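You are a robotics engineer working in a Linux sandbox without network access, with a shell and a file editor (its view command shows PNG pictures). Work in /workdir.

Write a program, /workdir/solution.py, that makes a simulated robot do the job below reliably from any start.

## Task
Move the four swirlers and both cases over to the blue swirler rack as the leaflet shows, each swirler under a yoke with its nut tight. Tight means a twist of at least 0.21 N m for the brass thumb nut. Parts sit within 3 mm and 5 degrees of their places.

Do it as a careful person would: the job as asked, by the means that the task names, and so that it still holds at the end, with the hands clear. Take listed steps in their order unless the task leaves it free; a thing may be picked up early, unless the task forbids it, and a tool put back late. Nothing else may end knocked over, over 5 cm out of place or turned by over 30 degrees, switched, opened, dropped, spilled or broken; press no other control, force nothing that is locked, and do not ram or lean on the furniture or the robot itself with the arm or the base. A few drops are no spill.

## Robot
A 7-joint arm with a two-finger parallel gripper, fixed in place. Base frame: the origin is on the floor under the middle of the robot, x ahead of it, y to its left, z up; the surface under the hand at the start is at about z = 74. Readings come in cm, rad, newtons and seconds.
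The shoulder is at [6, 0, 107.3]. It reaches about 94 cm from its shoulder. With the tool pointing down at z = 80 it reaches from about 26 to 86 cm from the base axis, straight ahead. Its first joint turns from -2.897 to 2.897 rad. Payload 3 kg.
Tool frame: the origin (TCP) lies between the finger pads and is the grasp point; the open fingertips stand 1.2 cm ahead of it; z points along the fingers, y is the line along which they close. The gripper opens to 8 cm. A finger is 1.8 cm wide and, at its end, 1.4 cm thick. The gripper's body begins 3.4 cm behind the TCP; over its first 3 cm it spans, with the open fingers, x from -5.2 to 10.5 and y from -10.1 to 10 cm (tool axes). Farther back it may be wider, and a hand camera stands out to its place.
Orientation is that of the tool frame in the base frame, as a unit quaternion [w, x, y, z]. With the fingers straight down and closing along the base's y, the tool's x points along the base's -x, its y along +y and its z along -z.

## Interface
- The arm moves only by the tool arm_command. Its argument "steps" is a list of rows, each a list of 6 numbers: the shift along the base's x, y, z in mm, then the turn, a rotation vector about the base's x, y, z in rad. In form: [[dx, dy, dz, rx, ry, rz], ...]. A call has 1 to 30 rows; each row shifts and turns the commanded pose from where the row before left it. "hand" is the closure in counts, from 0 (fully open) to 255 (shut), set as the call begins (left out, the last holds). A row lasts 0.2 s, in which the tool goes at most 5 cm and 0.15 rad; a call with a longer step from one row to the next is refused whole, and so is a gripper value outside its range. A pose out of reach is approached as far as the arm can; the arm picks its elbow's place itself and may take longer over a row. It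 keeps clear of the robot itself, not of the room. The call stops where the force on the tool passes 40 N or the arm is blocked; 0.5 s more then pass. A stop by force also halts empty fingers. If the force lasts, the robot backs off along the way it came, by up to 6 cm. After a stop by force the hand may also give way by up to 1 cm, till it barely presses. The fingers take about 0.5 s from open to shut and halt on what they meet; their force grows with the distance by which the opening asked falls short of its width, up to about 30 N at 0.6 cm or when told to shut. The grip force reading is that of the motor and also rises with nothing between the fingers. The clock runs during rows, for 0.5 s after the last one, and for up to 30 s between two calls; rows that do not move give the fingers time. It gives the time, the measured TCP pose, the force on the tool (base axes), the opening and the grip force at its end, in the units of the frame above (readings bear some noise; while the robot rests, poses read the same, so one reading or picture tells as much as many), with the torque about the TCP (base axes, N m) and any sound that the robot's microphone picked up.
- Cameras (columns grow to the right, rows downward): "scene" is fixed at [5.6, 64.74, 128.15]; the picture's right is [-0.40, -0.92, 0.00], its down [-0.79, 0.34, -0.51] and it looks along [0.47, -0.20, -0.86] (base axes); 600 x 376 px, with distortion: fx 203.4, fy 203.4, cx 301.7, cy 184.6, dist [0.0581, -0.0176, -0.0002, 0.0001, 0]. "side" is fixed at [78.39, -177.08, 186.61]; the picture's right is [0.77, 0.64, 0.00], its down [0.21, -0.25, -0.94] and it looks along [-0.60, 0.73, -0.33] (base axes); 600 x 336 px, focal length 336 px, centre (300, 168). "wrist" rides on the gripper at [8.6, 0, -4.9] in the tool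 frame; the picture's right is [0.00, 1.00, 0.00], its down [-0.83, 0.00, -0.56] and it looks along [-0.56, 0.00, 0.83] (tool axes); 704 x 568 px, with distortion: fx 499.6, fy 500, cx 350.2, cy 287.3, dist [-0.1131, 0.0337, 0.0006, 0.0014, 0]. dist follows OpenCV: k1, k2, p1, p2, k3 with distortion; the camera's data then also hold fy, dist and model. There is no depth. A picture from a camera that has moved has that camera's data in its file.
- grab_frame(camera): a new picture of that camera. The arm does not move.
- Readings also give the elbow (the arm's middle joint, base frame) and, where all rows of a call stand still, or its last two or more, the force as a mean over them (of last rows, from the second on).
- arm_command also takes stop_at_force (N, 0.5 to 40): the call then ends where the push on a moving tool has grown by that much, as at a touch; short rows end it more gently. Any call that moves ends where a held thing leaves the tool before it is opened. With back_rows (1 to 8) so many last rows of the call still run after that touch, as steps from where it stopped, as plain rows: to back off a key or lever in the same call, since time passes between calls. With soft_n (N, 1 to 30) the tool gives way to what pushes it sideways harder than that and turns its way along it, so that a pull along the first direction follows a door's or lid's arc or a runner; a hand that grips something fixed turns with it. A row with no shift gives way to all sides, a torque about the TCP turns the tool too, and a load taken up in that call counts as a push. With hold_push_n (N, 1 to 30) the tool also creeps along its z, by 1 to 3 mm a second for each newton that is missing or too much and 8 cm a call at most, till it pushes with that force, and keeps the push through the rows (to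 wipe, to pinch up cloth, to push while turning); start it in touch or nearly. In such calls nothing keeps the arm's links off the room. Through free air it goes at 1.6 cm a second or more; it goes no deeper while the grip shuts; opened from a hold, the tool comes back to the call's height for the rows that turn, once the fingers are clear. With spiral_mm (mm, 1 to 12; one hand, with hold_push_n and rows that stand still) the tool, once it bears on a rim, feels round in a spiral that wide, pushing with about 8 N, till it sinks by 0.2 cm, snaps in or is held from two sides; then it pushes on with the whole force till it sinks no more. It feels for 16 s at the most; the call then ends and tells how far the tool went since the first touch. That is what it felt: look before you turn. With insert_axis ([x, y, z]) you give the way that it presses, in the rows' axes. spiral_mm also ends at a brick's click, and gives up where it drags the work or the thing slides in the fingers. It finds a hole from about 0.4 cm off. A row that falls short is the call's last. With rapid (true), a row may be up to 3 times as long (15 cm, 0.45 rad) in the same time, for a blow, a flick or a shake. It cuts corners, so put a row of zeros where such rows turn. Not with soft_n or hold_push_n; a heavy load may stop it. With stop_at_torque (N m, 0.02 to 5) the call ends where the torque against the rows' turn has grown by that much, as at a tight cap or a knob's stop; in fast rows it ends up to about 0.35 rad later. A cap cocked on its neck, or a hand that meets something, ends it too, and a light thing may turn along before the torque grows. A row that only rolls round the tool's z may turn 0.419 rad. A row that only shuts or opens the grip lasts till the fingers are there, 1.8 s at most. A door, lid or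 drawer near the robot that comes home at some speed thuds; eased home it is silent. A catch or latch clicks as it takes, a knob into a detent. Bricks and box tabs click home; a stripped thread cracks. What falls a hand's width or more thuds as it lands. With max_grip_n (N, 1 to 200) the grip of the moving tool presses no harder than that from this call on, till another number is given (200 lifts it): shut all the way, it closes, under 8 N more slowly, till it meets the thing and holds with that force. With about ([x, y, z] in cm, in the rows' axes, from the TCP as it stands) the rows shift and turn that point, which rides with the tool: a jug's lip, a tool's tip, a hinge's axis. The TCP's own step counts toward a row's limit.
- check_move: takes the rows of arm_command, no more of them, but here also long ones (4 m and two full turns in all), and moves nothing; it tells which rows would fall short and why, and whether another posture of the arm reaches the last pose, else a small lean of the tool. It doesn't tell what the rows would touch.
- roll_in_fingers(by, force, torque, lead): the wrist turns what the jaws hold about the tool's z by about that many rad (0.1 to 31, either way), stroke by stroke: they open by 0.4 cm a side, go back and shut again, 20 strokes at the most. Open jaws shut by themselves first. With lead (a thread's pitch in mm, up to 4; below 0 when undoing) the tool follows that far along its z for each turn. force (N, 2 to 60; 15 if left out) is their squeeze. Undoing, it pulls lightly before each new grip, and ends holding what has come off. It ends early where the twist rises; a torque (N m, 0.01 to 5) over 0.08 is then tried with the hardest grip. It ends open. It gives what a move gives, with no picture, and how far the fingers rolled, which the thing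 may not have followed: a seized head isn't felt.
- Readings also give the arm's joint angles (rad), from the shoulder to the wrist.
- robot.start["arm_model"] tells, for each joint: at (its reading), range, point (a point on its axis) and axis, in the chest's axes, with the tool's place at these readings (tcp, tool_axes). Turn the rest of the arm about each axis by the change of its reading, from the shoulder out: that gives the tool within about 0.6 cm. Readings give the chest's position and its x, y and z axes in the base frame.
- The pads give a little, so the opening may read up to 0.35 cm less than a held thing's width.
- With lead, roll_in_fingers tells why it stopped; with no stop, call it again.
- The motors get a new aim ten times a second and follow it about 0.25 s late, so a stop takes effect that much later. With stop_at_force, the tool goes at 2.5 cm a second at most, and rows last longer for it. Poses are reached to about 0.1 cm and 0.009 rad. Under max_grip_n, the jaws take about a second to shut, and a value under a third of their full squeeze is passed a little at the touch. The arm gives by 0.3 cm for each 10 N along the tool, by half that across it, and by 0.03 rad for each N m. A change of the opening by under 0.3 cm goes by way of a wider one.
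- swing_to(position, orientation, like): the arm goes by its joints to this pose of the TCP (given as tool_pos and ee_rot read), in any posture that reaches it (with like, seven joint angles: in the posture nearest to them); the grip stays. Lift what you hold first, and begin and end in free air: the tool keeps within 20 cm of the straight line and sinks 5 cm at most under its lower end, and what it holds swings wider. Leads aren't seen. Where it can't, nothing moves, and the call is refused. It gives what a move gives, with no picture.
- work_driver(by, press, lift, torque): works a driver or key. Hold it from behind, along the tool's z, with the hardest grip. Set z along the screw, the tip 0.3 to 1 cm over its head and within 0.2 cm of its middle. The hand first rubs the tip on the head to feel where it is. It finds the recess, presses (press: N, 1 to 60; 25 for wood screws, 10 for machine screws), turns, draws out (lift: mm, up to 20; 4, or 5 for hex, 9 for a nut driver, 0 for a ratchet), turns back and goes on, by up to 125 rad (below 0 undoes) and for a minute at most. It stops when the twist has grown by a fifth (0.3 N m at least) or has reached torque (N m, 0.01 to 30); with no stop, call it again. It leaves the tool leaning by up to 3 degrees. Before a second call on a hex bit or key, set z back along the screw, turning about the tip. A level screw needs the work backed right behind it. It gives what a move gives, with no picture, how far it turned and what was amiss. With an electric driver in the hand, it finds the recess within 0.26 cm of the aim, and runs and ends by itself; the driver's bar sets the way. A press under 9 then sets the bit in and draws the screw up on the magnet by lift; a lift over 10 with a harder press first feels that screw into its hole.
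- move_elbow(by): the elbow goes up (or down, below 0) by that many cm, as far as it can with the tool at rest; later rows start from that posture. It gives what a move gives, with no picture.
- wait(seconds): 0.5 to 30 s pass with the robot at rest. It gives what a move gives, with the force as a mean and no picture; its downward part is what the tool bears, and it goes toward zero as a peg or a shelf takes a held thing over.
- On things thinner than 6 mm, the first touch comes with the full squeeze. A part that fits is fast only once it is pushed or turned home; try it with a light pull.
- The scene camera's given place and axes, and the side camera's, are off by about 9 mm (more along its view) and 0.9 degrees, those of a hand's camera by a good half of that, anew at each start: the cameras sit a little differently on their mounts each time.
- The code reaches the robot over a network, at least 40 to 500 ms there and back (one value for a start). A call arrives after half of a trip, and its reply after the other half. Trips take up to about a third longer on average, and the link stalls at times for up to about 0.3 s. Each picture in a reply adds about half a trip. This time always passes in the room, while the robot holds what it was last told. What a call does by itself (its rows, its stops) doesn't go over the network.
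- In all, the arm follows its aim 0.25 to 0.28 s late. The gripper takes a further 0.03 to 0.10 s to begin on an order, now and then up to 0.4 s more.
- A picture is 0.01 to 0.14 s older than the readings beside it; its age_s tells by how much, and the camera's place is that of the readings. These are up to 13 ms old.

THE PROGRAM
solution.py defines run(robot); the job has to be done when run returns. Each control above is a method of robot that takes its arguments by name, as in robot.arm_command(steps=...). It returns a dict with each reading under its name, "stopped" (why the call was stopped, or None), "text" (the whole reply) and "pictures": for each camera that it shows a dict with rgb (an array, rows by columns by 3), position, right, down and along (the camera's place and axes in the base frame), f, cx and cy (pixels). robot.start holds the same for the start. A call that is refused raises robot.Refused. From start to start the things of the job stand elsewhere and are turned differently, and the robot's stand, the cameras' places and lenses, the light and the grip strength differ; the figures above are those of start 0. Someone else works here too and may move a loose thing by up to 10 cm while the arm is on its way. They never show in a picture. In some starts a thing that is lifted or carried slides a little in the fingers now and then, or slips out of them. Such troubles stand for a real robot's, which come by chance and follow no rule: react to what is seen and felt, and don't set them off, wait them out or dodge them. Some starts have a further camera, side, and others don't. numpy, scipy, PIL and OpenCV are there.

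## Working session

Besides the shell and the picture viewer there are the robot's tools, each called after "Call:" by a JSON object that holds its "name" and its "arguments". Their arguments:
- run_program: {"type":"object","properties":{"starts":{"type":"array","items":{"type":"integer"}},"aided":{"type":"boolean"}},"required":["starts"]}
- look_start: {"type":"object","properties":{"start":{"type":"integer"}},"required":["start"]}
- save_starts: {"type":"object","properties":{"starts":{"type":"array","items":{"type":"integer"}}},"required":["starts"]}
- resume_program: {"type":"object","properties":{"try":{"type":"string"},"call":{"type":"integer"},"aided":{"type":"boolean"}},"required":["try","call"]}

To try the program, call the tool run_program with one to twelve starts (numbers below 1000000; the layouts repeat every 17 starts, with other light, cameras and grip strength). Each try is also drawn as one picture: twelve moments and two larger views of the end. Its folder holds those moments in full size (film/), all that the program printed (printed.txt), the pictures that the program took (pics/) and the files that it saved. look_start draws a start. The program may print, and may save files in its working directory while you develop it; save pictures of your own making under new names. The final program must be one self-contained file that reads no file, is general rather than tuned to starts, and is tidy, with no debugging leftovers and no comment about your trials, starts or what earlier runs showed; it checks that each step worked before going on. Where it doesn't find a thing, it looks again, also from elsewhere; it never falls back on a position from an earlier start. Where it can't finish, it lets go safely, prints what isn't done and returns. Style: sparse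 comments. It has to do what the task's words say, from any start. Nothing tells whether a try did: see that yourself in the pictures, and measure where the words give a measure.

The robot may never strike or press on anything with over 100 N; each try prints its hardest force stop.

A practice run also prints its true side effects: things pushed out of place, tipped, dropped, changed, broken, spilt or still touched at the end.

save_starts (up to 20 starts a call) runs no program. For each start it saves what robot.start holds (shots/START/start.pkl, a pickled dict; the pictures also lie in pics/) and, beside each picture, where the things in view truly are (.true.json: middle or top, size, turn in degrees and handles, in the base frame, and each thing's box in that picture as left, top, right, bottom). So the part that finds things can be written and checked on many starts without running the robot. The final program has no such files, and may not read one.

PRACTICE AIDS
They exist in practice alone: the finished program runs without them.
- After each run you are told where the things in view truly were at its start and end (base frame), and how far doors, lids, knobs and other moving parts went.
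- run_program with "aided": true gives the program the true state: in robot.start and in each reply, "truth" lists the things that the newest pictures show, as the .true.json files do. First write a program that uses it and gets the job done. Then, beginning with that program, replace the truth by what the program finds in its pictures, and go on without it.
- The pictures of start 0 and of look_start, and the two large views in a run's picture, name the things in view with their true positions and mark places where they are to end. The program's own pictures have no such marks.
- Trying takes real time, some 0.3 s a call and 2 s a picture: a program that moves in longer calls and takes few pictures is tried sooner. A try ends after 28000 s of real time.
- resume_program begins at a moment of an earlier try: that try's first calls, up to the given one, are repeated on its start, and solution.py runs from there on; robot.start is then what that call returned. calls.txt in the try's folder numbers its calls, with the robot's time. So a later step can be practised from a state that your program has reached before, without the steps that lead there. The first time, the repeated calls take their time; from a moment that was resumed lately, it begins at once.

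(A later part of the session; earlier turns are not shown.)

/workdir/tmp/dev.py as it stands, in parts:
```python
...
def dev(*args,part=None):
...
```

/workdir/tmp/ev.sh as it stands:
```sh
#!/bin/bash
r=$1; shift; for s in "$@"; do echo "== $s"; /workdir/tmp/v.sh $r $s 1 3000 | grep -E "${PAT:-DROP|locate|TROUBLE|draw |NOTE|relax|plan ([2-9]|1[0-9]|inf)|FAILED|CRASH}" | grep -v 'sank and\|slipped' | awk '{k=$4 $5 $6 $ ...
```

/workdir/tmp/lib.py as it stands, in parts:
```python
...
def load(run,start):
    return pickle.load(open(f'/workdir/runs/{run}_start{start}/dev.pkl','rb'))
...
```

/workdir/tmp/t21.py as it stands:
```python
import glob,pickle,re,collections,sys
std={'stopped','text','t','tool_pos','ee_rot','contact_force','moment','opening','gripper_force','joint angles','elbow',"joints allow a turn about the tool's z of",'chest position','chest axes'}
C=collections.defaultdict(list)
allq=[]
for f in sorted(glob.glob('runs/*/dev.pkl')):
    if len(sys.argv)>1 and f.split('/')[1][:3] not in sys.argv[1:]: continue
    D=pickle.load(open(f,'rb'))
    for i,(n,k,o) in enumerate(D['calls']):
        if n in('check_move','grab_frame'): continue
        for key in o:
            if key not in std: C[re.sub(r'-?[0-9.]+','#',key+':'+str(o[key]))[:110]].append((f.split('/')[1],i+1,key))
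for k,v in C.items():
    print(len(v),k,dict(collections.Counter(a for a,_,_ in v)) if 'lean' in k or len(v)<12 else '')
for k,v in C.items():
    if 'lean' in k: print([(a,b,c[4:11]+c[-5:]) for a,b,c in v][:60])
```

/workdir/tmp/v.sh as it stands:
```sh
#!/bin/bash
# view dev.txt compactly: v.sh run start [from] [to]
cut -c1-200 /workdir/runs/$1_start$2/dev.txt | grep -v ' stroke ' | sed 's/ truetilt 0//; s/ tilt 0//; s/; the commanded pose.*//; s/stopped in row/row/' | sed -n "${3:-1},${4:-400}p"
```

Call:
{"name": "run_program", "arguments": {"starts": [403,404,405,406,407,408,409,410,411,412,413,414]}}

```text
start 403: the program ran to its end; ended at 1039 s after 688 calls; force stops 0; side effects: none; picture: runs/035_start403/film.png
truly, at the start (base frame, cm): small swirler middle [31.4, 77.6, 77.1], turned 107.0 degrees; neck yoke middle [7.5, 53.0, 74.5], turned -123.0 degrees; small swirler middle [17.9, 79.8, 77.1], turned 103.0 degrees; neck yoke middle [22.2, 39.3, 74.5], turned 41.0 degrees; small swirler middle [20.9, 68.5, 77.1], turned -51.0 degrees; neck yoke middle [30.3, 25.1, 74.5], turned 37.0 degrees; small swirler middle [1.6, 66.1, 77.1], turned -136.0 degrees; neck yoke middle [43.0, 15.8, 74.5], turned 43.0 degrees; pin case middle [54.8, 14.0, 75.9], turned -137.0 degrees; target case middle [65.5, 23.7, 75.9], turned 13.0 degrees; brass thumb nut middle [53.2, 23.2, 74.8], turned -44.0 degrees; brass thumb nut middle [35.7, 15.3, 74.8], turned 60.0 degrees; brass thumb nut middle [72.4, 29.4, 74.8], turned 117.0 degrees; brass thumb nut middle [62.4, 16.5, 74.8], turned -128.0 degrees; leaflet middle [49.4, 56.2, 91.3], turned -45.0 degrees; blue swirler rack middle [35.4, 42.1, 77.4], turned -45.0 degrees
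truly, at the end (base frame, cm): small swirler middle [27.9, 49.5, 78.6], turned 57.0 degrees; neck yoke middle [32.8, 44.8, 79.0], turned 135.0 degrees; small swirler middle [32.8, 44.7, 78.6], turned 80.0 degrees; neck yoke middle [27.9, 49.5, 79.0], turned -45.0 degrees; small swirler middle [37.6, 39.9, 78.6], turned -50.0 degrees; neck yoke middle [42.5, 35.1, 79.0], turned -45.0 degrees; small swirler middle [42.4, 35.1, 78.6], turned -180.0 degrees; neck yoke middle [37.6, 39.9, 79.0], turned 136.0 degrees; pin case middle [23.0, 54.5, 77.4], turned -45.0 degrees; target case middle [47.5, 30.2, 77.4], turned -45.0 degrees; brass thumb nut middle [41.3, 43.6, 80.3], turned -57.0 degrees; brass thumb nut middle [46.1, 38.8, 80.3], turned 54.0 degrees; brass thumb nut middle [31.7, 53.2, 80.3], turned 146.0 degrees; brass thumb nut middle [36.5, 48.4, 80.3], turned -97.0 degrees; blue swirler rack middle [35.2, 42.3, 77.4], turned -45.0 degrees; leaflet middle [49.4, 56.2, 91.3], turned -45.0 degrees
All parts are in their places and the nuts are tight.

start 404: the program ran to its end; ended at 1006 s after 642 calls; force stops 0; side effects: none; picture: runs/035_start404/film.png
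truly, at the start (base frame, cm): small swirler middle [59.0, 37.2, 77.1], turned 100.0 degrees; neck yoke middle [49.4, 33.6, 74.5], turned 9.0 degrees; small swirler middle [56.3, 46.8, 77.1], turned 41.0 degrees; neck yoke middle [50.4, 16.9, 74.5], turned -3.0 degrees; small swirler middle [67.7, 36.8, 77.1], turned -115.0 degrees; neck yoke middle [49.2, 2.6, 74.5], turned 4.0 degrees; small swirler middle [80.4, 42.2, 77.1], turned 108.0 degrees; neck yoke middle [48.7, -12.3, 74.5], turned -7.0 degrees; pin case middle [58.0, -25.4, 75.9], turned 5.0 degrees; target case middle [69.6, -16.7, 75.9], turned 133.0 degrees; brass thumb nut middle [62.4, -17.4, 74.8], turned -90.0 degrees; brass thumb nut middle [65.8, -25.1, 74.8], turned 121.0 degrees; brass thumb nut middle [78.0, -15.0, 74.8], turned -25.0 degrees; brass thumb nut middle [47.7, -26.5, 74.8], turned 112.0 degrees; blue swirler rack middle [64.8, 9.8, 77.4], turned -90.0 degrees
truly, at the end (base frame, cm): small swirler middle [64.8, -0.2, 78.6], turned 57.0 degrees; neck yoke middle [64.8, 13.4, 79.0], turned -90.0 degrees; small swirler middle [64.8, 6.6, 78.6], turned -1.0 degrees; neck yoke middle [64.7, 20.1, 79.0], turned -90.0 degrees; small swirler middle [64.8, 13.4, 78.6], turned -137.0 degrees; neck yoke middle [64.7, -0.2, 79.0], turned 90.0 degrees; small swirler middle [64.7, 20.2, 78.6], turned 110.0 degrees; neck yoke middle [64.8, 6.6, 79.0], turned 90.0 degrees; pin case middle [64.7, 27.2, 77.4], turned 91.0 degrees; target case middle [64.8, -7.2, 77.4], turned 90.0 degrees; brass thumb nut middle [70.0, 6.6, 80.3], turned -102.0 degrees; brass thumb nut middle [69.9, 13.4, 80.3], turned 92.0 degrees; brass thumb nut middle [69.9, 20.2, 80.3], turned -113.0 degrees; brass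 thumb nut middle [70.0, -0.2, 80.3], turned 119.0 degrees; blue swirler rack middle [64.7, 10.0, 77.4], turned -90.0 degrees; leaflet middle [84.7, 9.8, 91.3], turned -90.0 degrees
All parts are in their places and the nuts are tight.

start 405: the program ran to its end; ended at 1137 s after 652 calls; force stops 0; side effects: none; picture: runs/035_start405/film.png
truly, at the start (base frame, cm): small swirler middle [33.5, 50.5, 77.1], turned 5.0 degrees; neck yoke middle [32.2, 37.2, 74.5], turned 145.0 degrees; small swirler middle [52.8, 38.8, 77.1], turned 110.0 degrees; neck yoke middle [34.7, 16.8, 74.5], turned 130.0 degrees; small swirler middle [64.9, 39.5, 77.1], turned -73.0 degrees; neck yoke middle [35.1, 2.9, 74.5], turned -169.0 degrees; small swirler middle [66.0, 49.6, 77.1], turned -124.0 degrees; neck yoke middle [38.4, -14.3, 74.5], turned -10.0 degrees; pin case middle [44.9, -25.6, 75.9], turned -80.0 degrees; target case middle [66.8, -15.9, 75.9], turned 90.0 degrees; brass thumb nut middle [57.4, -17.0, 74.8], turned 96.0 degrees; brass thumb nut middle [66.6, -22.1, 74.8], turned 158.0 degrees; brass thumb nut middle [30.6, -20.0, 74.8], turned 111.0 degrees; brass thumb nut middle [35.4, -29.2, 74.8], turned -136.0 degrees; blue swirler rack middle [49.8, 9.8, 77.4], turned -90.0 degrees; steel thumb nut middle [44.3, 76.5, 74.8], turned -90.0 degrees
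truly, at the end (base frame, cm): small swirler middle [49.9, -0.3, 78.6], turned -64.0 degrees; neck yoke middle [49.9, 20.1, 79.0], turned 90.0 degrees; small swirler middle [49.9, 6.5, 78.6], turned 88.0 degrees; neck yoke middle [49.9, 6.6, 79.0], turned 90.0 degrees; small swirler middle [49.9, 13.3, 78.6], turned -5.0 degrees; neck yoke middle [49.9, -0.3, 79.0], turned -90.0 degrees; small swirler middle [49.9, 20.1, 78.6], turned -146.0 degrees; neck yoke middle [49.8, 13.3, 79.0], turned 90.0 degrees; pin case middle [49.8, 27.1, 77.4], turned -90.0 degrees; target case middle [49.9, -7.3, 77.4], turned 90.0 degrees; brass thumb nut middle [55.1, 13.4, 80.3], turned 65.0 degrees; brass thumb nut middle [55.0, 20.2, 80.3], turned 71.0 degrees; brass thumb nut middle [55.1, -0.2, 80.3], turned 134.0 degrees; brass thumb nut middle [55.1, 6.6, 80.3], turned -130.0 degrees; leaflet middle [69.7, 9.8, 91.3], turned -90.0 degrees; blue swirler rack middle [49.9, 10.0, 77.4], turned -90.0 degrees
All parts are in their places and the nuts are tight.

start 406: the program ran to its end; ended at 1266 s after 688 calls; force stops 0; side effects: none; picture: runs/035_start406/film.png
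truly, at the start (base frame, cm): small swirler middle [71.8, 41.6, 77.1], turned 77.0 degrees; neck yoke middle [34.0, 35.0, 74.5], turned 14.0 degrees; small swirler middle [43.1, 39.2, 77.1], turned 14.0 degrees; neck yoke middle [34.9, 19.6, 74.5], turned -35.0 degrees; small swirler middle [50.9, 35.9, 77.1], turned 92.0 degrees; neck yoke middle [36.5, -0.1, 74.5], turned -1.0 degrees; small swirler middle [55.1, 43.0, 77.1], turned -20.0 degrees; neck yoke middle [34.7, -18.4, 74.5], turned -8.0 degrees; pin case middle [44.0, -26.7, 75.9], turned -88.0 degrees; target case middle [56.9, -22.0, 75.9], turned -107.0 degrees; brass thumb nut middle [72.7, -23.8, 74.8], turned -71.0 degrees; brass thumb nut middle [42.4, -16.6, 74.8], turned 157.0 degrees; brass thumb nut middle [57.8, -14.8, 74.8], turned -111.0 degrees; brass thumb nut middle [31.2, 3.4, 74.8], turned -7.0 degrees; leaflet middle [69.9, 8.5, 91.3], turned -90.0 degrees; blue swirler rack middle [49.8, 9.8, 77.4], turned -90.0 degrees
truly, at the end (base frame, cm): small swirler middle [49.9, 20.2, 78.6], turned 78.0 degrees; neck yoke middle [49.9, 20.3, 79.0], turned -90.0 degrees; small swirler middle [49.9, -0.2, 78.6], turned -31.0 degrees; neck yoke middle [49.9, 13.5, 79.0], turned -90.0 degrees; small swirler middle [49.9, 6.6, 78.6], turned 70.0 degrees; neck yoke middle [49.9, -0.2, 79.0], turned -91.0 degrees; small swirler middle [49.9, 13.4, 78.6], turned -42.0 degrees; neck yoke middle [49.9, 6.6, 79.0], turned 90.0 degrees; pin case middle [49.8, 27.1, 77.4], turned -90.0 degrees; target case middle [50.0, -7.3, 77.4], turned 90.0 degrees; brass thumb nut middle [55.1, 20.2, 80.3], turned -171.0 degrees; brass thumb nut middle [55.1, 6.6, 80.3], turned -171.0 degrees; brass thumb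 nut middle [55.1, 13.4, 80.3], turned -108.0 degrees; brass thumb nut middle [55.1, -0.2, 80.3], turned -24.0 degrees; leaflet middle [69.9, 8.5, 91.3], turned -90.0 degrees; blue swirler rack middle [49.9, 10.0, 77.4], turned -90.0 degrees
All parts are in their places and the nuts are tight.

start 407: the program ran to its end; ended at 1136 s after 773 calls; force stops 0; side effects: none; picture: runs/035_start407/film.png
truly, at the start (base frame, cm): small swirler middle [41.7, 36.4, 77.1], turned -114.0 degrees; neck yoke middle [74.4, 48.2, 74.5], turned 147.0 degrees; small swirler middle [47.1, 44.5, 77.1], turned -137.0 degrees; neck yoke middle [42.1, 15.8, 74.5], turned -2.0 degrees; small swirler middle [55.1, 38.2, 77.1], turned -81.0 degrees; neck yoke middle [41.6, 1.8, 74.5], turned 2.0 degrees; small swirler middle [38.1, 45.8, 77.1], turned 107.0 degrees; neck yoke middle [41.1, -16.0, 74.5], turned -2.0 degrees; pin case middle [51.4, -28.2, 75.9], turned 157.0 degrees; target case middle [60.0, -25.4, 75.9], turned -76.0 degrees; brass thumb nut middle [53.2, -17.6, 74.8], turned 71.0 degrees; brass thumb nut middle [63.8, -16.7, 74.8], turned -8.0 degrees; brass thumb nut middle [71.6, -21.2, 74.8], turned 156.0 degrees; brass thumb nut middle [35.5, -5.0, 74.8], turned 84.0 degrees; white target post middle [36.8, 79.8, 77.4], turned -90.0 degrees
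truly, at the end (base frame, cm): small swirler middle [54.8, -0.3, 78.6], turned -158.0 degrees; neck yoke middle [54.8, 6.5, 79.0], turned 90.0 degrees; small swirler middle [54.8, 13.3, 78.6], turned -160.0 degrees; neck yoke middle [54.8, 13.3, 79.0], turned -90.0 degrees; small swirler middle [54.8, 20.1, 78.6], turned -94.0 degrees; neck yoke middle [54.8, 20.1, 79.0], turned -90.0 degrees; small swirler middle [54.8, 6.5, 78.6], turned 61.0 degrees; neck yoke middle [54.8, -0.2, 79.0], turned 90.0 degrees; pin case middle [54.7, 27.2, 77.4], turned -90.0 degrees; target case middle [54.7, -7.2, 77.4], turned -90.0 degrees; brass thumb nut middle [60.0, 6.5, 80.3], turned 103.0 degrees; brass thumb nut middle [60.0, 13.3, 80.3], turned -43.0 degrees; brass thumb nut middle [60.0, 20.1, 80.3], turned 95.0 degrees; brass thumb nut middle [60.0, -0.3, 80.3], turned 69.0 degrees; leaflet middle [74.7, 9.8, 91.3], turned -90.0 degrees; blue swirler rack middle [54.8, 9.9, 77.4], turned -90.0 degrees
All parts are in their places and the nuts are tight.

start 408: the program ran to its end; ended at 1178 s after 668 calls; force stops 0; side effects: none; picture: runs/035_start408/film.png
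truly, at the start (base frame, cm): small swirler middle [15.0, 66.4, 77.1], turned -44.0 degrees; neck yoke middle [2.0, 63.6, 74.5], turned 23.0 degrees; small swirler middle [-2.4, 55.1, 77.1], turned -164.0 degrees; neck yoke middle [24.7, 32.9, 74.5], turned 45.0 degrees; small swirler middle [24.3, 74.1, 77.1], turned 8.0 degrees; neck yoke middle [33.2, 24.0, 74.5], turned 143.0 degrees; small swirler middle [8.7, 53.0, 77.1], turned 69.0 degrees; neck yoke middle [39.5, 18.0, 74.5], turned 120.0 degrees; pin case middle [56.4, 11.8, 75.9], turned -146.0 degrees; target case middle [62.3, 27.6, 75.9], turned -54.0 degrees; brass thumb nut middle [74.0, 40.1, 74.8], turned 40.0 degrees; brass thumb nut middle [47.2, 15.6, 74.8], turned -101.0 degrees; brass thumb nut middle [55.2, 22.1, 74.8], turned -78.0 degrees; brass thumb nut middle [45.5, 9.7, 74.8], turned 103.0 degrees; leaflet middle [49.4, 56.2, 91.3], turned -45.0 degrees; blue swirler rack middle [35.4, 42.1, 77.4], turned -45.0 degrees
truly, at the end (base frame, cm): small swirler middle [32.4, 44.7, 78.6], turned -67.0 degrees; neck yoke middle [32.5, 44.7, 79.0], turned -44.0 degrees; small swirler middle [37.3, 40.0, 78.6], turned 151.0 degrees; neck yoke middle [27.6, 49.5, 79.0], turned -44.0 degrees; small swirler middle [27.6, 49.5, 78.6], turned -37.0 degrees; neck yoke middle [42.1, 35.1, 79.0], turned 136.0 degrees; small swirler middle [42.1, 35.2, 78.6], turned 29.0 degrees; neck yoke middle [37.3, 40.0, 79.0], turned 136.0 degrees; pin case middle [22.5, 54.4, 77.4], turned -44.0 degrees; target case middle [47.2, 30.3, 77.4], turned 136.0 degrees; brass thumb nut middle [31.2, 53.2, 80.3], turned 28.0 degrees; brass thumb nut middle [40.9, 43.6, 80.3], turned -92.0 degrees; brass thumb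 nut middle [36.1, 48.4, 80.3], turned -69.0 degrees; brass thumb nut middle [45.8, 38.9, 80.3], turned 111.0 degrees; blue swirler rack middle [34.9, 42.3, 77.4], turned -45.0 degrees; leaflet middle [49.4, 56.2, 91.3], turned -45.0 degrees
All parts are in their places and the nuts are tight.

start 409: the program ran to its end; ended at 1022 s after 655 calls; force stops 0; side effects: none; picture: runs/035_start409/film.png
truly, at the start (base frame, cm): small swirler middle [48.4, 42.7, 77.1], turned 78.0 degrees; neck yoke middle [39.6, 32.1, 74.5], turned 155.0 degrees; small swirler middle [59.8, 36.4, 77.1], turned -132.0 degrees; neck yoke middle [43.1, 16.9, 74.5], turned 9.0 degrees; small swirler middle [71.1, 41.9, 77.1], turned -163.0 degrees; neck yoke middle [43.6, 1.9, 74.5], turned 10.0 degrees; small swirler middle [39.1, 47.0, 77.1], turned -66.0 degrees; neck yoke middle [45.8, -23.8, 74.5], turned -32.0 degrees; pin case middle [69.7, -18.6, 75.9], turned 44.0 degrees; target case middle [67.2, -29.4, 75.9], turned 136.0 degrees; brass thumb nut middle [35.8, 5.4, 74.8], turned -110.0 degrees; brass thumb nut middle [57.7, -17.1, 74.8], turned 151.0 degrees; brass thumb nut middle [39.8, -9.2, 74.8], turned -82.0 degrees; brass thumb nut middle [36.2, -20.3, 74.8], turned -136.0 degrees; blue swirler rack middle [54.8, 9.8, 77.4], turned -90.0 degrees; leaflet middle [74.7, 9.8, 91.3], turned -90.0 degrees
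truly, at the end (base frame, cm): small swirler middle [54.9, 6.5, 78.6], turned 34.0 degrees; neck yoke middle [55.0, -0.3, 79.0], turned 90.0 degrees; small swirler middle [55.0, 13.3, 78.6], turned -131.0 degrees; neck yoke middle [55.0, 13.2, 79.0], turned -90.0 degrees; small swirler middle [55.0, 20.0, 78.6], turned 175.0 degrees; neck yoke middle [54.9, 20.1, 79.0], turned 90.0 degrees; small swirler middle [55.0, -0.3, 78.6], turned -108.0 degrees; neck yoke middle [55.0, 6.5, 79.0], turned -90.0 degrees; pin case middle [55.0, 27.0, 77.4], turned 90.0 degrees; target case middle [54.8, -7.3, 77.4], turned 90.0 degrees; brass thumb nut middle [60.1, -0.3, 80.3], turned -124.0 degrees; brass thumb nut middle [60.2, 20.1, 80.3], turned -178.0 degrees; brass thumb nut middle [60.2, 6.5, 80.3], turned -73.0 degrees; brass thumb nut middle [60.2, 13.3, 80.3], turned -106.0 degrees; leaflet middle [74.7, 9.8, 91.3], turned -90.0 degrees; blue swirler rack middle [55.0, 9.9, 77.4], turned -90.0 degrees
All parts are in their places and the nuts are tight.

start 410: the program ran to its end; ended at 1063 s after 667 calls; force stops 0; side effects: none; picture: runs/035_start410/film.png
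truly, at the start (base frame, cm): small swirler middle [22.7, 56.8, 77.1], turned -157.0 degrees; neck yoke middle [26.6, 31.3, 74.5], turned -151.0 degrees; small swirler middle [13.1, 63.3, 77.1], turned 77.0 degrees; neck yoke middle [32.8, 37.1, 74.5], turned -133.0 degrees; small swirler middle [33.9, 63.2, 77.1], turned 73.0 degrees; neck yoke middle [38.7, 25.7, 74.5], turned -22.0 degrees; small swirler middle [29.3, 70.2, 77.1], turned 170.0 degrees; neck yoke middle [52.7, 13.5, 74.5], turned 46.0 degrees; pin case middle [68.7, 11.1, 75.9], turned -86.0 degrees; target case middle [79.7, 30.1, 75.9], turned -108.0 degrees; brass thumb nut middle [69.4, 26.1, 74.8], turned -46.0 degrees; brass thumb nut middle [63.6, 3.6, 74.8], turned 154.0 degrees; brass thumb nut middle [45.1, 13.3, 74.8], turned 135.0 degrees; brass thumb nut middle [60.3, -2.0, 74.8], turned 1.0 degrees; blue swirler rack middle [46.0, 38.6, 77.4], turned -45.0 degrees; leaflet middle [60.0, 52.7, 91.3], turned -45.0 degrees
truly, at the end (base frame, cm): small swirler middle [52.8, 31.6, 78.6], turned 157.0 degrees; neck yoke middle [52.8, 31.6, 79.0], turned 135.0 degrees; small swirler middle [48.0, 36.3, 78.6], turned 31.0 degrees; neck yoke middle [38.3, 46.0, 79.0], turned 136.0 degrees; small swirler middle [43.1, 41.1, 78.6], turned 73.0 degrees; neck yoke middle [48.0, 36.4, 79.0], turned -44.0 degrees; small swirler middle [38.3, 45.9, 78.6], turned 154.0 degrees; neck yoke middle [43.1, 41.1, 79.0], turned 135.0 degrees; pin case middle [33.3, 50.8, 77.4], turned -45.0 degrees; target case middle [57.8, 26.6, 77.4], turned 135.0 degrees; brass thumb nut middle [42.0, 49.6, 80.3], turned -59.0 degrees; brass thumb nut middle [46.8, 44.8, 80.3], turned 160.0 degrees; brass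 thumb nut middle [56.5, 35.3, 80.3], turned 140.0 degrees; brass thumb nut middle [51.6, 40.1, 80.3], turned 31.0 degrees; blue swirler rack middle [45.6, 38.8, 77.4], turned -45.0 degrees; leaflet middle [60.0, 52.7, 91.3], turned -45.0 degrees
All parts are in their places and the nuts are tight.

start 411: the program ran to its end; ended at 1194 s after 730 calls; force stops 0; side effects: none; picture: runs/035_start411/film.png
truly, at the start (base frame, cm): small swirler middle [12.0, 64.2, 77.1], turned -50.0 degrees; neck yoke middle [9.6, 56.0, 74.5], turned 33.0 degrees; small swirler middle [18.9, 72.6, 77.1], turned 91.0 degrees; neck yoke middle [19.9, 44.2, 74.5], turned 98.0 degrees; small swirler middle [23.9, 80.7, 77.1], turned 62.0 degrees; neck yoke middle [29.1, 33.7, 74.5], turned 62.0 degrees; small swirler middle [9.1, 74.9, 77.1], turned 9.0 degrees; neck yoke middle [43.0, 22.9, 74.5], turned 43.0 degrees; pin case middle [48.8, 25.9, 75.9], turned -130.0 degrees; target case middle [68.2, 37.4, 75.9], turned -91.0 degrees; brass thumb nut middle [56.6, 18.5, 74.8], turned 68.0 degrees; brass thumb nut middle [52.3, 31.5, 74.8], turned 12.0 degrees; brass thumb nut middle [36.4, 21.3, 74.8], turned -179.0 degrees; brass thumb nut middle [71.6, 45.8, 74.8], turned 44.0 degrees; blue swirler rack middle [35.4, 49.2, 77.4], turned -45.0 degrees; leaflet middle [49.4, 63.3, 91.3], turned -45.0 degrees
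truly, at the end (base frame, cm): small swirler middle [42.5, 42.1, 78.6], turned -94.0 degrees; neck yoke middle [32.9, 51.6, 79.0], turned -45.0 degrees; small swirler middle [37.7, 46.9, 78.6], turned 92.0 degrees; neck yoke middle [37.7, 46.9, 79.0], turned 135.0 degrees; small swirler middle [28.1, 56.5, 78.6], turned 63.0 degrees; neck yoke middle [42.5, 42.1, 79.0], turned 136.0 degrees; small swirler middle [32.9, 51.7, 78.6], turned -12.0 degrees; neck yoke middle [28.1, 56.5, 79.0], turned -45.0 degrees; pin case middle [23.1, 61.4, 77.4], turned -45.0 degrees; target case middle [47.4, 37.1, 77.4], turned -46.0 degrees; brass thumb nut middle [41.3, 50.5, 80.3], turned 94.0 degrees; brass thumb nut middle [36.5, 55.4, 80.3], turned 19.0 degrees; brass thumb nut middle [46.1, 45.7, 80.3], turned -174.0 degrees; brass thumb nut middle [31.7, 60.2, 80.3], turned 28.0 degrees; blue swirler rack middle [35.3, 49.3, 77.4], turned -45.0 degrees; leaflet middle [49.4, 63.3, 91.3], turned -45.0 degrees
All parts are in their places and the nuts are tight.

start 412: the program ran to its end; ended at 1005 s after 654 calls; force stops 0; side effects: none; picture: runs/035_start412/film.png
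truly, at the start (base frame, cm): small swirler middle [27.8, 86.0, 77.1], turned 95.0 degrees; neck yoke middle [13.4, 52.3, 74.5], turned 23.0 degrees; small swirler middle [2.6, 60.2, 77.1], turned -19.0 degrees; neck yoke middle [25.4, 42.8, 74.5], turned 52.0 degrees; small swirler middle [30.8, 73.6, 77.1], turned 69.0 degrees; neck yoke middle [35.4, 31.1, 74.5], turned 44.0 degrees; small swirler middle [18.6, 65.5, 77.1], turned 86.0 degrees; neck yoke middle [47.4, 22.1, 74.5], turned 39.0 degrees; pin case middle [67.3, 38.2, 75.9], turned 145.0 degrees; target case middle [75.2, 31.2, 75.9], turned -51.0 degrees; brass thumb nut middle [40.7, 20.8, 74.8], turned 127.0 degrees; brass thumb nut middle [53.2, 9.8, 74.8], turned 118.0 degrees; brass thumb nut middle [61.8, 30.0, 74.8], turned -159.0 degrees; brass thumb nut middle [56.4, 15.1, 74.8], turned 19.0 degrees; blue swirler rack middle [38.9, 45.7, 77.4], turned -45.0 degrees
truly, at the end (base frame, cm): small swirler middle [31.5, 53.0, 78.6], turned 28.0 degrees; neck yoke middle [41.2, 43.4, 79.0], turned -45.0 degrees; small swirler middle [46.0, 38.6, 78.6], turned -63.0 degrees; neck yoke middle [36.4, 48.2, 79.0], turned -45.0 degrees; small swirler middle [36.3, 48.2, 78.6], turned 113.0 degrees; neck yoke middle [31.5, 52.9, 79.0], turned -45.0 degrees; small swirler middle [41.2, 43.4, 78.6], turned 64.0 degrees; neck yoke middle [45.9, 38.6, 79.0], turned 135.0 degrees; pin case middle [26.6, 57.9, 77.4], turned 135.0 degrees; target case middle [50.9, 33.6, 77.4], turned -44.0 degrees; brass thumb nut middle [49.7, 42.3, 80.3], turned 136.0 degrees; brass thumb nut middle [44.8, 47.1, 80.3], turned 149.0 degrees; brass thumb nut middle [35.2, 56.7, 80.3], turned -150.0 degrees; brass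 thumb nut middle [40.0, 51.9, 80.3], turned 49.0 degrees; blue swirler rack middle [38.8, 45.8, 77.4], turned -45.0 degrees; leaflet middle [52.9, 59.7, 91.3], turned -45.0 degrees
All parts are in their places and the nuts are tight.

start 413: the program ran to its end; ended at 1249 s after 693 calls; force stops 0; side effects: none; picture: runs/035_start413/film.png
truly, at the start (base frame, cm): small swirler middle [19.5, 78.2, 77.1], turned -107.0 degrees; neck yoke middle [0.1, 58.0, 74.5], turned -164.0 degrees; small swirler middle [5.1, 70.4, 77.1], turned -14.0 degrees; neck yoke middle [21.1, 39.1, 74.5], turned 52.0 degrees; small swirler middle [9.9, 63.8, 77.1], turned -115.0 degrees; neck yoke middle [28.6, 27.2, 74.5], turned 88.0 degrees; small swirler middle [15.2, 69.4, 77.1], turned -139.0 degrees; neck yoke middle [37.8, 16.7, 74.5], turned -132.0 degrees; pin case middle [51.0, 19.7, 75.9], turned -41.0 degrees; target case middle [54.3, 29.8, 75.9], turned -56.0 degrees; brass thumb nut middle [69.6, 26.5, 74.8], turned -55.0 degrees; brass thumb nut middle [58.5, 17.7, 74.8], turned -126.0 degrees; brass thumb nut middle [65.7, 41.1, 74.8], turned -108.0 degrees; brass thumb nut middle [39.6, 22.3, 74.8], turned 131.0 degrees; leaflet middle [45.9, 59.7, 91.3], turned -45.0 degrees; blue swirler rack middle [31.8, 45.7, 77.4], turned -45.0 degrees
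truly, at the end (base frame, cm): small swirler middle [24.5, 53.0, 78.6], turned -151.0 degrees; neck yoke middle [29.4, 48.3, 79.0], turned 135.0 degrees; small swirler middle [29.3, 48.3, 78.6], turned -35.0 degrees; neck yoke middle [24.6, 53.0, 79.0], turned -45.0 degrees; small swirler middle [38.9, 38.7, 78.6], turned -159.0 degrees; neck yoke middle [38.9, 38.6, 79.0], turned 135.0 degrees; small swirler middle [34.2, 43.5, 78.6], turned -137.0 degrees; neck yoke middle [34.2, 43.5, 79.0], turned -45.0 degrees; pin case middle [19.5, 57.9, 77.4], turned -44.0 degrees; target case middle [43.9, 33.7, 77.4], turned -45.0 degrees; brass thumb nut middle [33.0, 51.9, 80.3], turned 14.0 degrees; brass thumb nut middle [37.8, 47.1, 80.3], turned -68.0 degrees; brass thumb nut middle [28.2, 56.7, 80.3], turned 125.0 degrees; brass thumb nut middle [42.6, 42.3, 80.3], turned 138.0 degrees; blue swirler rack middle [31.7, 45.9, 77.4], turned -45.0 degrees; leaflet middle [45.9, 59.7, 91.3], turned -45.0 degrees
All parts are in their places and the nuts are tight.

start 414: the program ran to its end; ended at 1283 s after 726 calls; force stops 0; side effects: none; picture: runs/035_start414/film.png
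truly, at the start (base frame, cm): small swirler middle [27.9, 41.0, 77.1], turned 63.0 degrees; neck yoke middle [9.0, 53.9, 74.5], turned -91.0 degrees; small swirler middle [17.3, 60.0, 77.1], turned 149.0 degrees; neck yoke middle [23.2, 34.4, 74.5], turned -137.0 degrees; small swirler middle [25.4, 63.1, 77.1], turned -5.0 degrees; neck yoke middle [37.6, 31.4, 74.5], turned 44.0 degrees; small swirler middle [27.1, 82.0, 77.1], turned 115.0 degrees; neck yoke middle [50.7, 11.5, 74.5], turned 52.0 degrees; pin case middle [62.3, 16.2, 75.9], turned -45.0 degrees; target case middle [81.7, 29.8, 75.9], turned 40.0 degrees; brass thumb nut middle [57.0, 20.3, 74.8], turned 21.0 degrees; brass thumb nut middle [66.5, 12.0, 74.8], turned -113.0 degrees; brass thumb nut middle [67.1, 24.8, 74.8], turned -122.0 degrees; brass thumb nut middle [40.2, 20.0, 74.8], turned -169.0 degrees; grey t-shirt middle [77.0, -8.9, 75.1], its own corners (two of the hem, then the upper outer ends) [[91.3, -21.1, 74.2], [101.6, 3.8, 74.2], [77.3, 11.2, 74.1], [67.7, -30.1, 74.1]], the middle of its top edge [56.0, -8.8, 74.9], 45% lying open
truly, at the end (base frame, cm): small swirler middle [49.6, 35.0, 78.6], turned 42.0 degrees; neck yoke middle [40.0, 44.7, 79.0], turned -45.0 degrees; small swirler middle [44.9, 39.9, 78.6], turned 127.0 degrees; neck yoke middle [49.6, 35.0, 79.0], turned 135.0 degrees; small swirler middle [40.1, 44.7, 78.6], turned 17.0 degrees; neck yoke middle [35.2, 49.5, 79.0], turned 135.0 degrees; small swirler middle [35.3, 49.5, 78.6], turned 93.0 degrees; neck yoke middle [44.9, 39.9, 79.0], turned 135.0 degrees; pin case middle [30.4, 54.5, 77.4], turned 135.0 degrees; target case middle [54.6, 29.9, 77.4], turned 135.0 degrees; brass thumb nut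 middle [48.6, 43.5, 80.3], turned 74.0 degrees; brass thumb nut middle [43.8, 48.3, 80.3], turned -38.0 degrees; brass thumb nut middle [39.0, 53.1, 80.3], turned -127.0 degrees; brass thumb nut middle [53.3, 38.6, 80.3], turned 173.0 degrees; blue swirler rack middle [42.5, 42.2, 77.4], turned -45.0 degrees; leaflet middle [56.5, 56.2, 91.3], turned -45.0 degrees
All parts are in their places and the nuts are tight.
```

```bash
cd /workdir; N=10 tmp/ev.sh 035 403 404 405 406 407 408 409 410 411 412 413 414; python3 tmp/t21.py 035 | cut -c1-260
```

```text
== 403
121s c94 p26 plan 2.8 [81.5 1.2 79.0 1.8 -0.0 0.90] 2.6 | swirler [-27.9 22.2 3.08]
208s c151 p41 NOTE row 15: the held thing left the tool
218s c160 p44 locate 3 0.3 | yoke [-7.6 -23.4 3.24] tilt 90
286s c205 p54 plan 3.0 [42.3 1.1 75.6 1.1 -0.0 -0.00] 3.8 | yoke [-7.2 -11.3 0.50]
963s c629 p87 NOTE row 25: the held thing left the tool
972s c638 p90 locate 3 0.8 | pin case [-5.5 -12.1 1.88]
== 404
770s c495 p70 plan 2.4 [73.5 -0.2 75.9 1.7 0.0 -0.50] 2.8 | nut [24.9 13.2 0.80]
== 405
37s c29 p11 relax [0.7 -0.0 -1.1 2.2 -0.0 0.9 -0.40]
49s c32 p11 relaxed [0.2 -0.3 0.0 2.3 -0.0 1.0 0.00] None
298s c182 p46 relax [-0.9 0.1 1.1 2.5 -0.3 0.5 0.52]
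304s c185 p46 relaxed [0.2 -0.3 0.0 2.3 0.0 1.0 -0.01] None
1083s c623 p80 plan 2.1 [63.0 -0.2 77.5 1.8 0.0 -0.60] 7 | target case [25.8 16.8 1.88]
== 406
866s c495 p71 TROUBLE the nut or a part beside it is not where it was
887s c511 p76 plan 6.4 [66.2 -0.2 75.9 -1.8 -0.0 0.80] 2.8 | nut [25.9 20.6 0.80]
887s c512 p76 draw 0.4 [64.1 -0.3 76.8 2.6 -0.0 -0.00] [-1.5 -3.7 0.00]
== 407
50s c44 p20 relax [2.4 -0.1 -2.1 2.6 -0.6 0.2 0.86]
58s c47 p20 relaxed [0.2 -0.3 0.0 2.3 0.0 1.0 -0.00] None
181s c143 p45 NOTE row 8: the held thing left the tool
190s c152 p48 locate 3 0.7 | swirler [-28.3 0.2 3.08]
283s c219 p64 locate 3 0.7 | yoke [-38.2 19.8 0.50]
304s c234 p67 NOTE row 14: the held thing left the tool
314s c243 p70 locate 3 0.7 | yoke [-32.8 8.5 0.50]
369s c277 p77 TROUBLE the yoke or a part beside it is not where it was
381s c286 p80 locate 3 0.8 | yoke [-15.0 -11.0 0.50]
418s c309 p85 plan 2.8 [35.6 0.0 75.8 1.5 -0.0 0.20] 3.8 | yoke [7.9 -13.1 0.50]
== 408
821s c492 p69 plan inf None None | nut [29.2 25.9 0.80]
821s c493 p69 draw 1.5 [78.5 0.4 76.7 3.0 -0.0 0.70] [-1.5 -3.7 0.00]
873s c505 p72 relax [0.4 1.1 -0.2 1.1 -2.1 -0.2 -0.85]
887s c512 p72 relaxed [0.8 -0.3 0.1 2.3 0.0 1.0 -0.03] None
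887s c513 p72 plan 2.8 [76.0 0.5 75.9 0.7 0.0 -0.50] 2.8 | nut [30.4 22.8 0.80]
931s c531 p76 relax [0.7 0.5 0.5 1.9 2.1 -0.2 -2.45]
940s c535 p76 relaxed [0.8 -0.3 0.1 2.3 0.0 1.0 -0.03] None
== 409
226s c161 p41 plan 2.0 [40.8 0.4 75.7 1.0 -0.0 0.10] 3.8 | yoke [-7.0 -11.6 0.50]
263s c182 p46 plan 5.9 [37.4 0.1 75.8 -1.5 0.0 -0.30] 2 | yoke [7.9 -11.1 0.50]
263s c183 p46 draw 0.0 [37.0 0.2 76.2 0.0 -0.0 -0.00] [-4.0 0.0 0.00]
== 410
254s c179 p46 plan 3.5 [46.7 1.0 75.6 1.3 0.0 0.30] 2 | yoke [-8.2 -10.3 0.50]
254s c180 p46 draw 0.1 [44.0 0.8 76.2 -0.2 -0.0 -0.00] [-2.8 -2.8 0.00]
== 411
826s c525 p71 plan 3.3 [79.9 0.6 75.9 -0.1 0.0 -0.30] 2.8 | nut [28.1 23.3 0.80]
826s c526 p71 draw 0.0 [78.7 0.5 77.0 -0.4 0.0 -0.20] [-0.0 -4.0 0.00]
883s c549 p77 locate 3 0.8 | nut [30.8 20.5 0.80]
1096s c669 p86 NOTE row 21: the held thing left the tool
== 412
256s c181 p46 plan 2.4 [42.7 0.8 75.8 1.5 -0.0 0.20] 3.8 | yoke [7.8 -12.7 0.50]
936s c612 p80 plan 3.8 [72.2 0.5 77.5 1.9 -0.0 -0.50] 7 | pin case [25.5 14.7 1.88]
936s c613 p80 draw 0.1 [67.8 0.5 79.0 -1.1 -0.0 -0.00] [2.8 -2.8 0.00]
== 413
292s c182 p47 plan 2.7 [41.8 1.2 75.8 1.5 -0.0 0.20] 3.8 | yoke [-2.9 -12.2 0.50]
741s c414 p67 NOTE row 12: the held thing left the tool
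751s c423 p70 locate 3 0.8 | nut [35.1 5.3 0.80]
1162s c634 p85 NOTE row 30: the held thing left the tool
1172s c643 p88 locate 3 0.9 | pin case [-17.1 -11.5 1.88]
== 414
83s c54 p17 TROUBLE the swirler or a part beside it is not where it was
93s c63 p20 locate 3 0.8 | swirler [-29.5 8.9 3.08]
299s c190 p50 plan inf None None | yoke [4.2 -10.9 0.50]
299s c191 p50 draw 0.0 [43.4 0.8 76.2 0.2 -0.0 -0.00] [-2.8 -2.8 0.00]
912s c530 p79 NOTE row 9: the held thing left the tool
922s c539 p82 locate 3 0.9 | nut [29.7 5.7 0.80]
1128s c650 p91 NOTE row 2: the held thing left the tool
1139s c659 p94 locate 3 0.8 | pin case [-17.3 -8.0 2.95] tilt 20
568 mean force:[#, #, #] 
176 stopped in row #:the force on the tool changed by as much as was asked; the commanded pose now lies on the row 
26 the tool went since the first touch:[#, #, #] 
20 stopped in row #:it sank and bears again, or is held from two sides; the commanded pose is now the measured on 
10 stopped in row #:the held thing left the tool; the commanded pose is now the measured one {'035_start403': 2, '035_start407': 3, '035_start411': 1, '035_start413': 2, '035_start414': 2}
96 stopped in row #:the torque grew by the amount asked; the commanded pose is now the measured one 
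5 out of reach, approached as far as the arm can:row # {'035_start405': 3, '035_start406': 1, '035_start409': 1}
```

View /workdir/runs/035_start407/film.png

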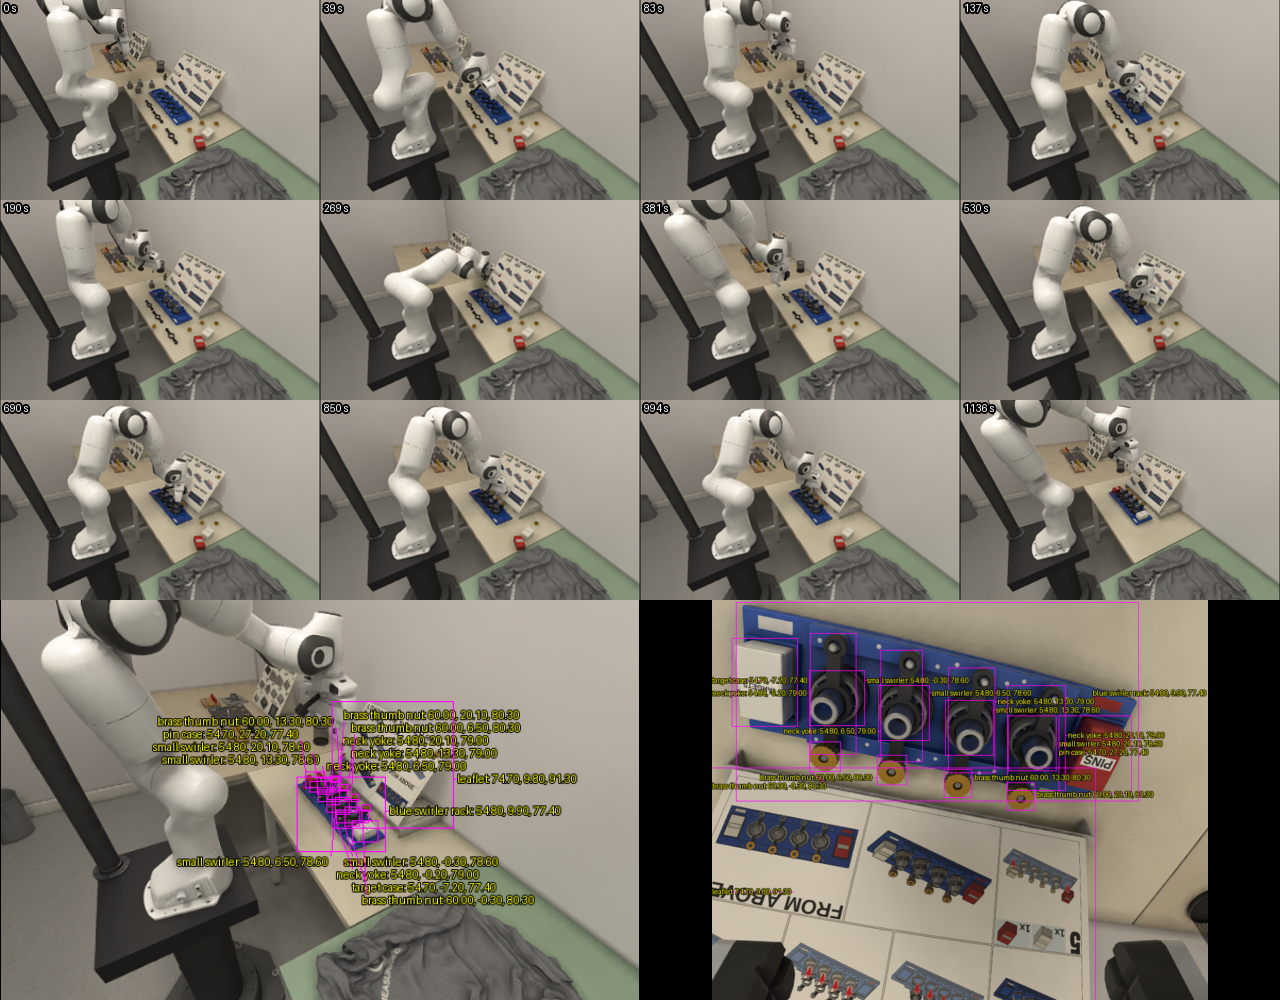

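```bash
cd /workdir && ls runs/035_start407/film runs/035_start407/pics | head -40; ls tmp/*.png | head -50; grep -h ' twist ' runs/035_start4*/dev.txt | cut -c1-120 | awk '{print $5,$6,$7,$8}' | column -c 200
```

```text
runs/035_start407/film:
00_0s.png
01_39s.png
02_83s.png
03_137s.png
04_190s.png
05_269s.png
06_381s.png
07_530s.png
08_690s.png
09_850s.png
10_994s.png
11_1136s.png

runs/035_start407/pics:
000_scene.json
000_scene.png
000_side.json
000_side.png
000_wrist.json
000_wrist.png
002_wrist.json
002_wrist.png
004_wrist.json
004_wrist.png
007_wrist.json
007_wrist.png
009_wrist.json
009_wrist.png
011_wrist.json
011_wrist.png
014_wrist.json
014_wrist.png
016_wrist.json
016_wrist.png
020_wrist.json
020_wrist.png
022_wrist.json
022_wrist.png
024_wrist.json
tmp/a.png
tmp/b.png
tmp/c.png
tmp/d.png
tmp/layouts.png
tmp/o.pngbash: column: command not found
```

```bash
cd /workdir && grep -h ' twist ' runs/035_start4*/dev.txt | awk '{printf "%s/%s/%s  ", $5,$6,$8} END{print ""}'; python3 - <<'E'
import pickle,cv2,numpy as np
D=pickle.load(open('runs/035_start407/dev.pkl','rb'))
P=D['pics']; print(len(P))
ims=[cv2.imdecode(P[i]['pic']['png'],1)[...,::-1] for i in (-1,-2,-3)]
a=cv2.imread('runs/035_start407/pics/000_wrist.png')
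o=np.vstack([np.hstack(ims[:2]),np.hstack([ims[2],a])])[::-1,::-1]
cv2.imwrite('tmp/o.png',o)
E
```

```text
0.32/-0.28/-0.06  0.32/-0.26/-0.08  0.32/-0.18/-0.16  0.32/-0.23/-0.11  0.32/-1.20/0.16  0.32/-0.36/-0.08  0.32/-0.27/-0.06  0.32/-0.40/-0.09  0.32/-0.47/-0.11  0.32/-0.40/-0.27  0.32/-0.09/-0.23  0.32/-0.20/-0.14  0.32/-0.01/-0.02  0.32/-0.13/-0.17  0.32/-0.23/-0.09  0.32/-0.09/-0.17  0.32/-0.22/-0.25  0.32/-0.44/-0.07  0.32/-0.64/-0.02  0.32/-0.40/-0.11  0.32/-1.19/0.24  0.32/-0.01/0.03  0.32/-0.51/-0.08  0.32/-0.46/-0.12  0.32/-0.48/-0.10  0.32/-0.37/-0.11  0.32/-0.19/-0.14  0.32/-0.54/-0.22  0.32/-0.34/-0.17  0.32/-0.36/-0.06  0.32/-1.19/0.19  0.32/-1.20/0.18  0.30/-1.19/0.30  0.28/-0.00/0.02  0.32/-0.71/-0.10  0.32/-1.20/0.31  0.32/-1.20/0.21  0.30/-0.01/0.04  0.32/-1.12/-0.03  0.32/-1.20/0.12  0.32/-1.20/0.18  0.30/-0.78/-0.04  0.32/-1.19/0.21  0.32/-1.20/0.19  0.30/-1.20/0.20  0.28/-1.20/0.24  0.26/-1.20/0.24  0.25/-0.03/-0.07  0.32/-1.20/0.05  0.32/-1.20/-0.02  0.30/-0.11/-0.10  0.32/-1.19/0.15  0.32/-1.20/0.20  0.30/-1.19/0.12  0.28/-0.34/-0.01  0.32/-0.39/-0.10  0.32/-0.17/-0.08  0.32/-0.32/-0.18  0.32/-0.31/-0.09  0.32/-1.20/0.27  0.32/-0.04/0.02  0.32/-1.20/0.07  0.32/-0.07/-0.10  0.32/-0.21/-0.12  0.32/-1.06/0.03  0.32/-1.20/0.05  0.32/-1.20/0.09  0.30/-0.20/-0.10  0.32/-0.35/0.00  0.32/-0.75/0.04  0.32/-0.31/-0.05  
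127
```

View /workdir/tmp/o.png

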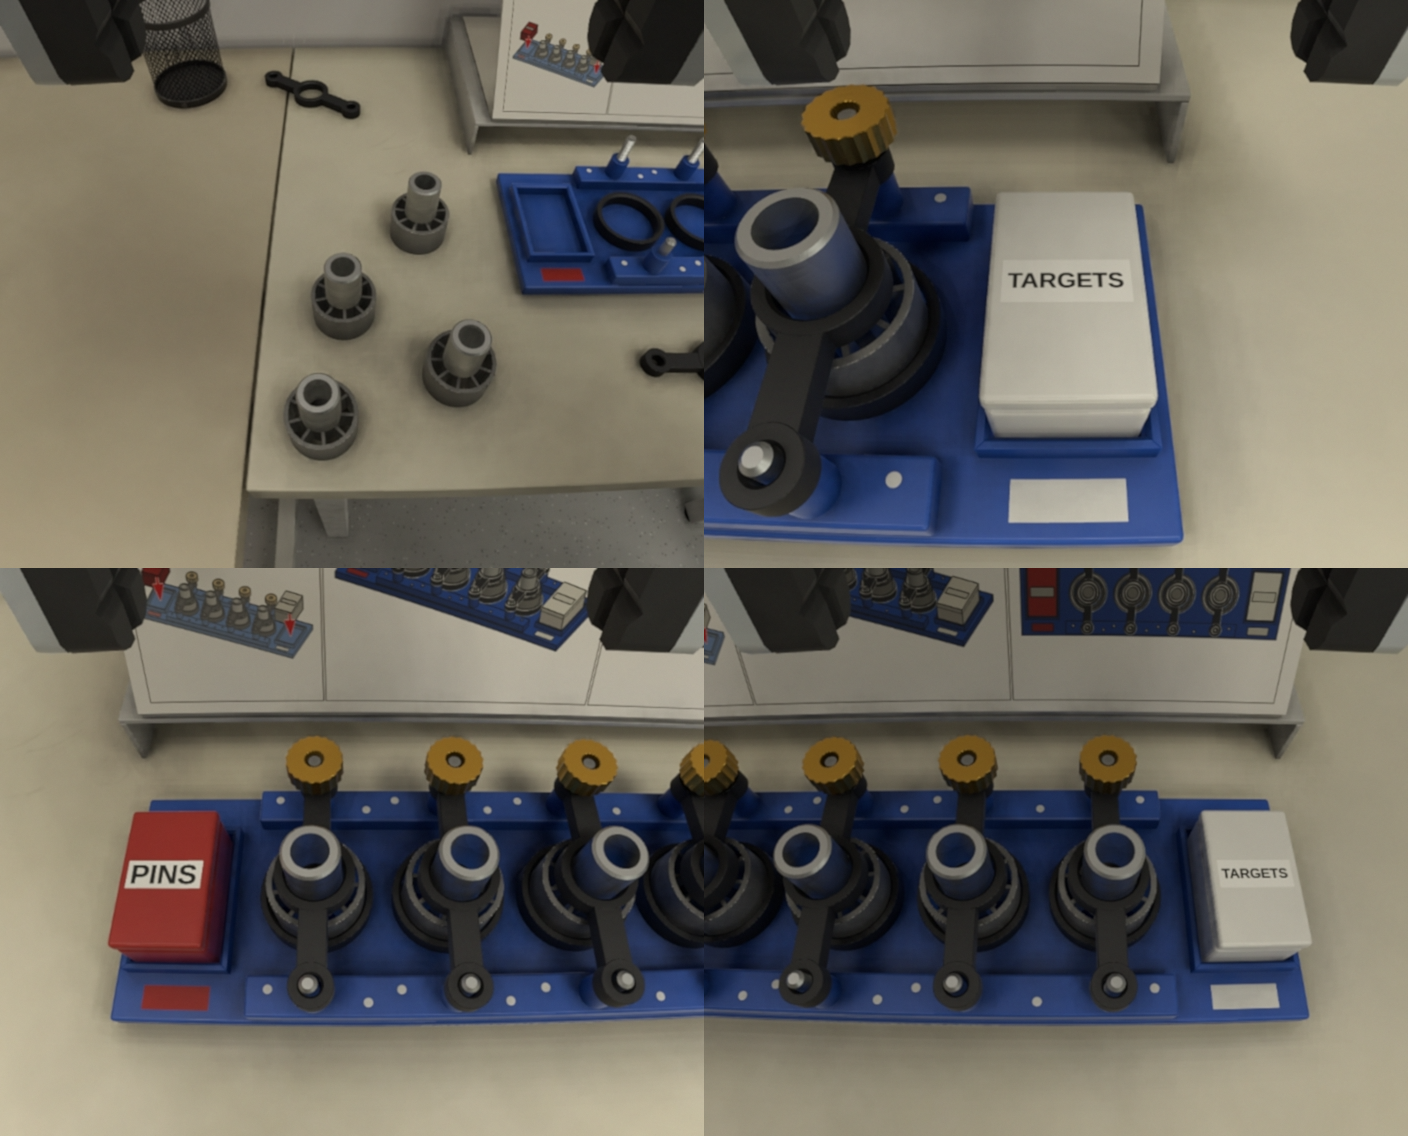

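```bash
cd /workdir && ls start0/pics shots | head -40; f=$(ls shots/*/pics/*wrist.true.json | head -1); python3 - <<E
import json,glob
for f in sorted(glob.glob('shots/0/pics/*.true.json'))[:1]+['$f']:
    d=json.load(open(f)); d=d if isinstance(d,list) else d
    print(f, type(d))
    for t in (d if isinstance(d,list) else d.get('things',d)):
        if 'case' in str(t) or 'rack' in str(t): print(t)
E
```

```text
shots:
0
1
10
11
12
13
14
15
16
17
18
19
2
20
21
22
23
24
25
26
27
28
29
3
30
31
32
33
4
5
6
7
8
9

start0/pics:
000_scene.json
000_scene.png
000_side.json
shots/0/pics/000_scene.true.json <class 'dict'>
{'name': 'pin case', 'centre': [56.4, 11.8, 75.9], 'size': [4.4, 7.0, 3.8], 'yaw': -146.0, 'tilt': 0, 'foot_top_z': [74.0, 77.8], 'box': [368, 85, 389, 107]}
{'name': 'target case', 'centre': [62.3, 27.6, 75.9], 'size': [4.4, 7.0, 3.8], 'yaw': -54.0, 'tilt': 0, 'foot_top_z': [74.0, 77.8], 'box': [323, 88, 345, 109]}
shots/0/pics/000_wrist.true.json <class 'dict'>
{'name': 'pin case', 'centre': [56.4, 11.8, 75.9], 'size': [4.4, 7.0, 3.8], 'yaw': -146.0, 'tilt': 0, 'foot_top_z': [74.0, 77.8], 'box': [387, 223, 498, 328]}
{'name': 'target case', 'centre': [62.3, 27.6, 75.9], 'size': [4.4, 7.0, 3.8], 'yaw': -54.0, 'tilt': 0, 'foot_top_z': [74.0, 77.8], 'box': [572, 283, 662, 382]}
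```

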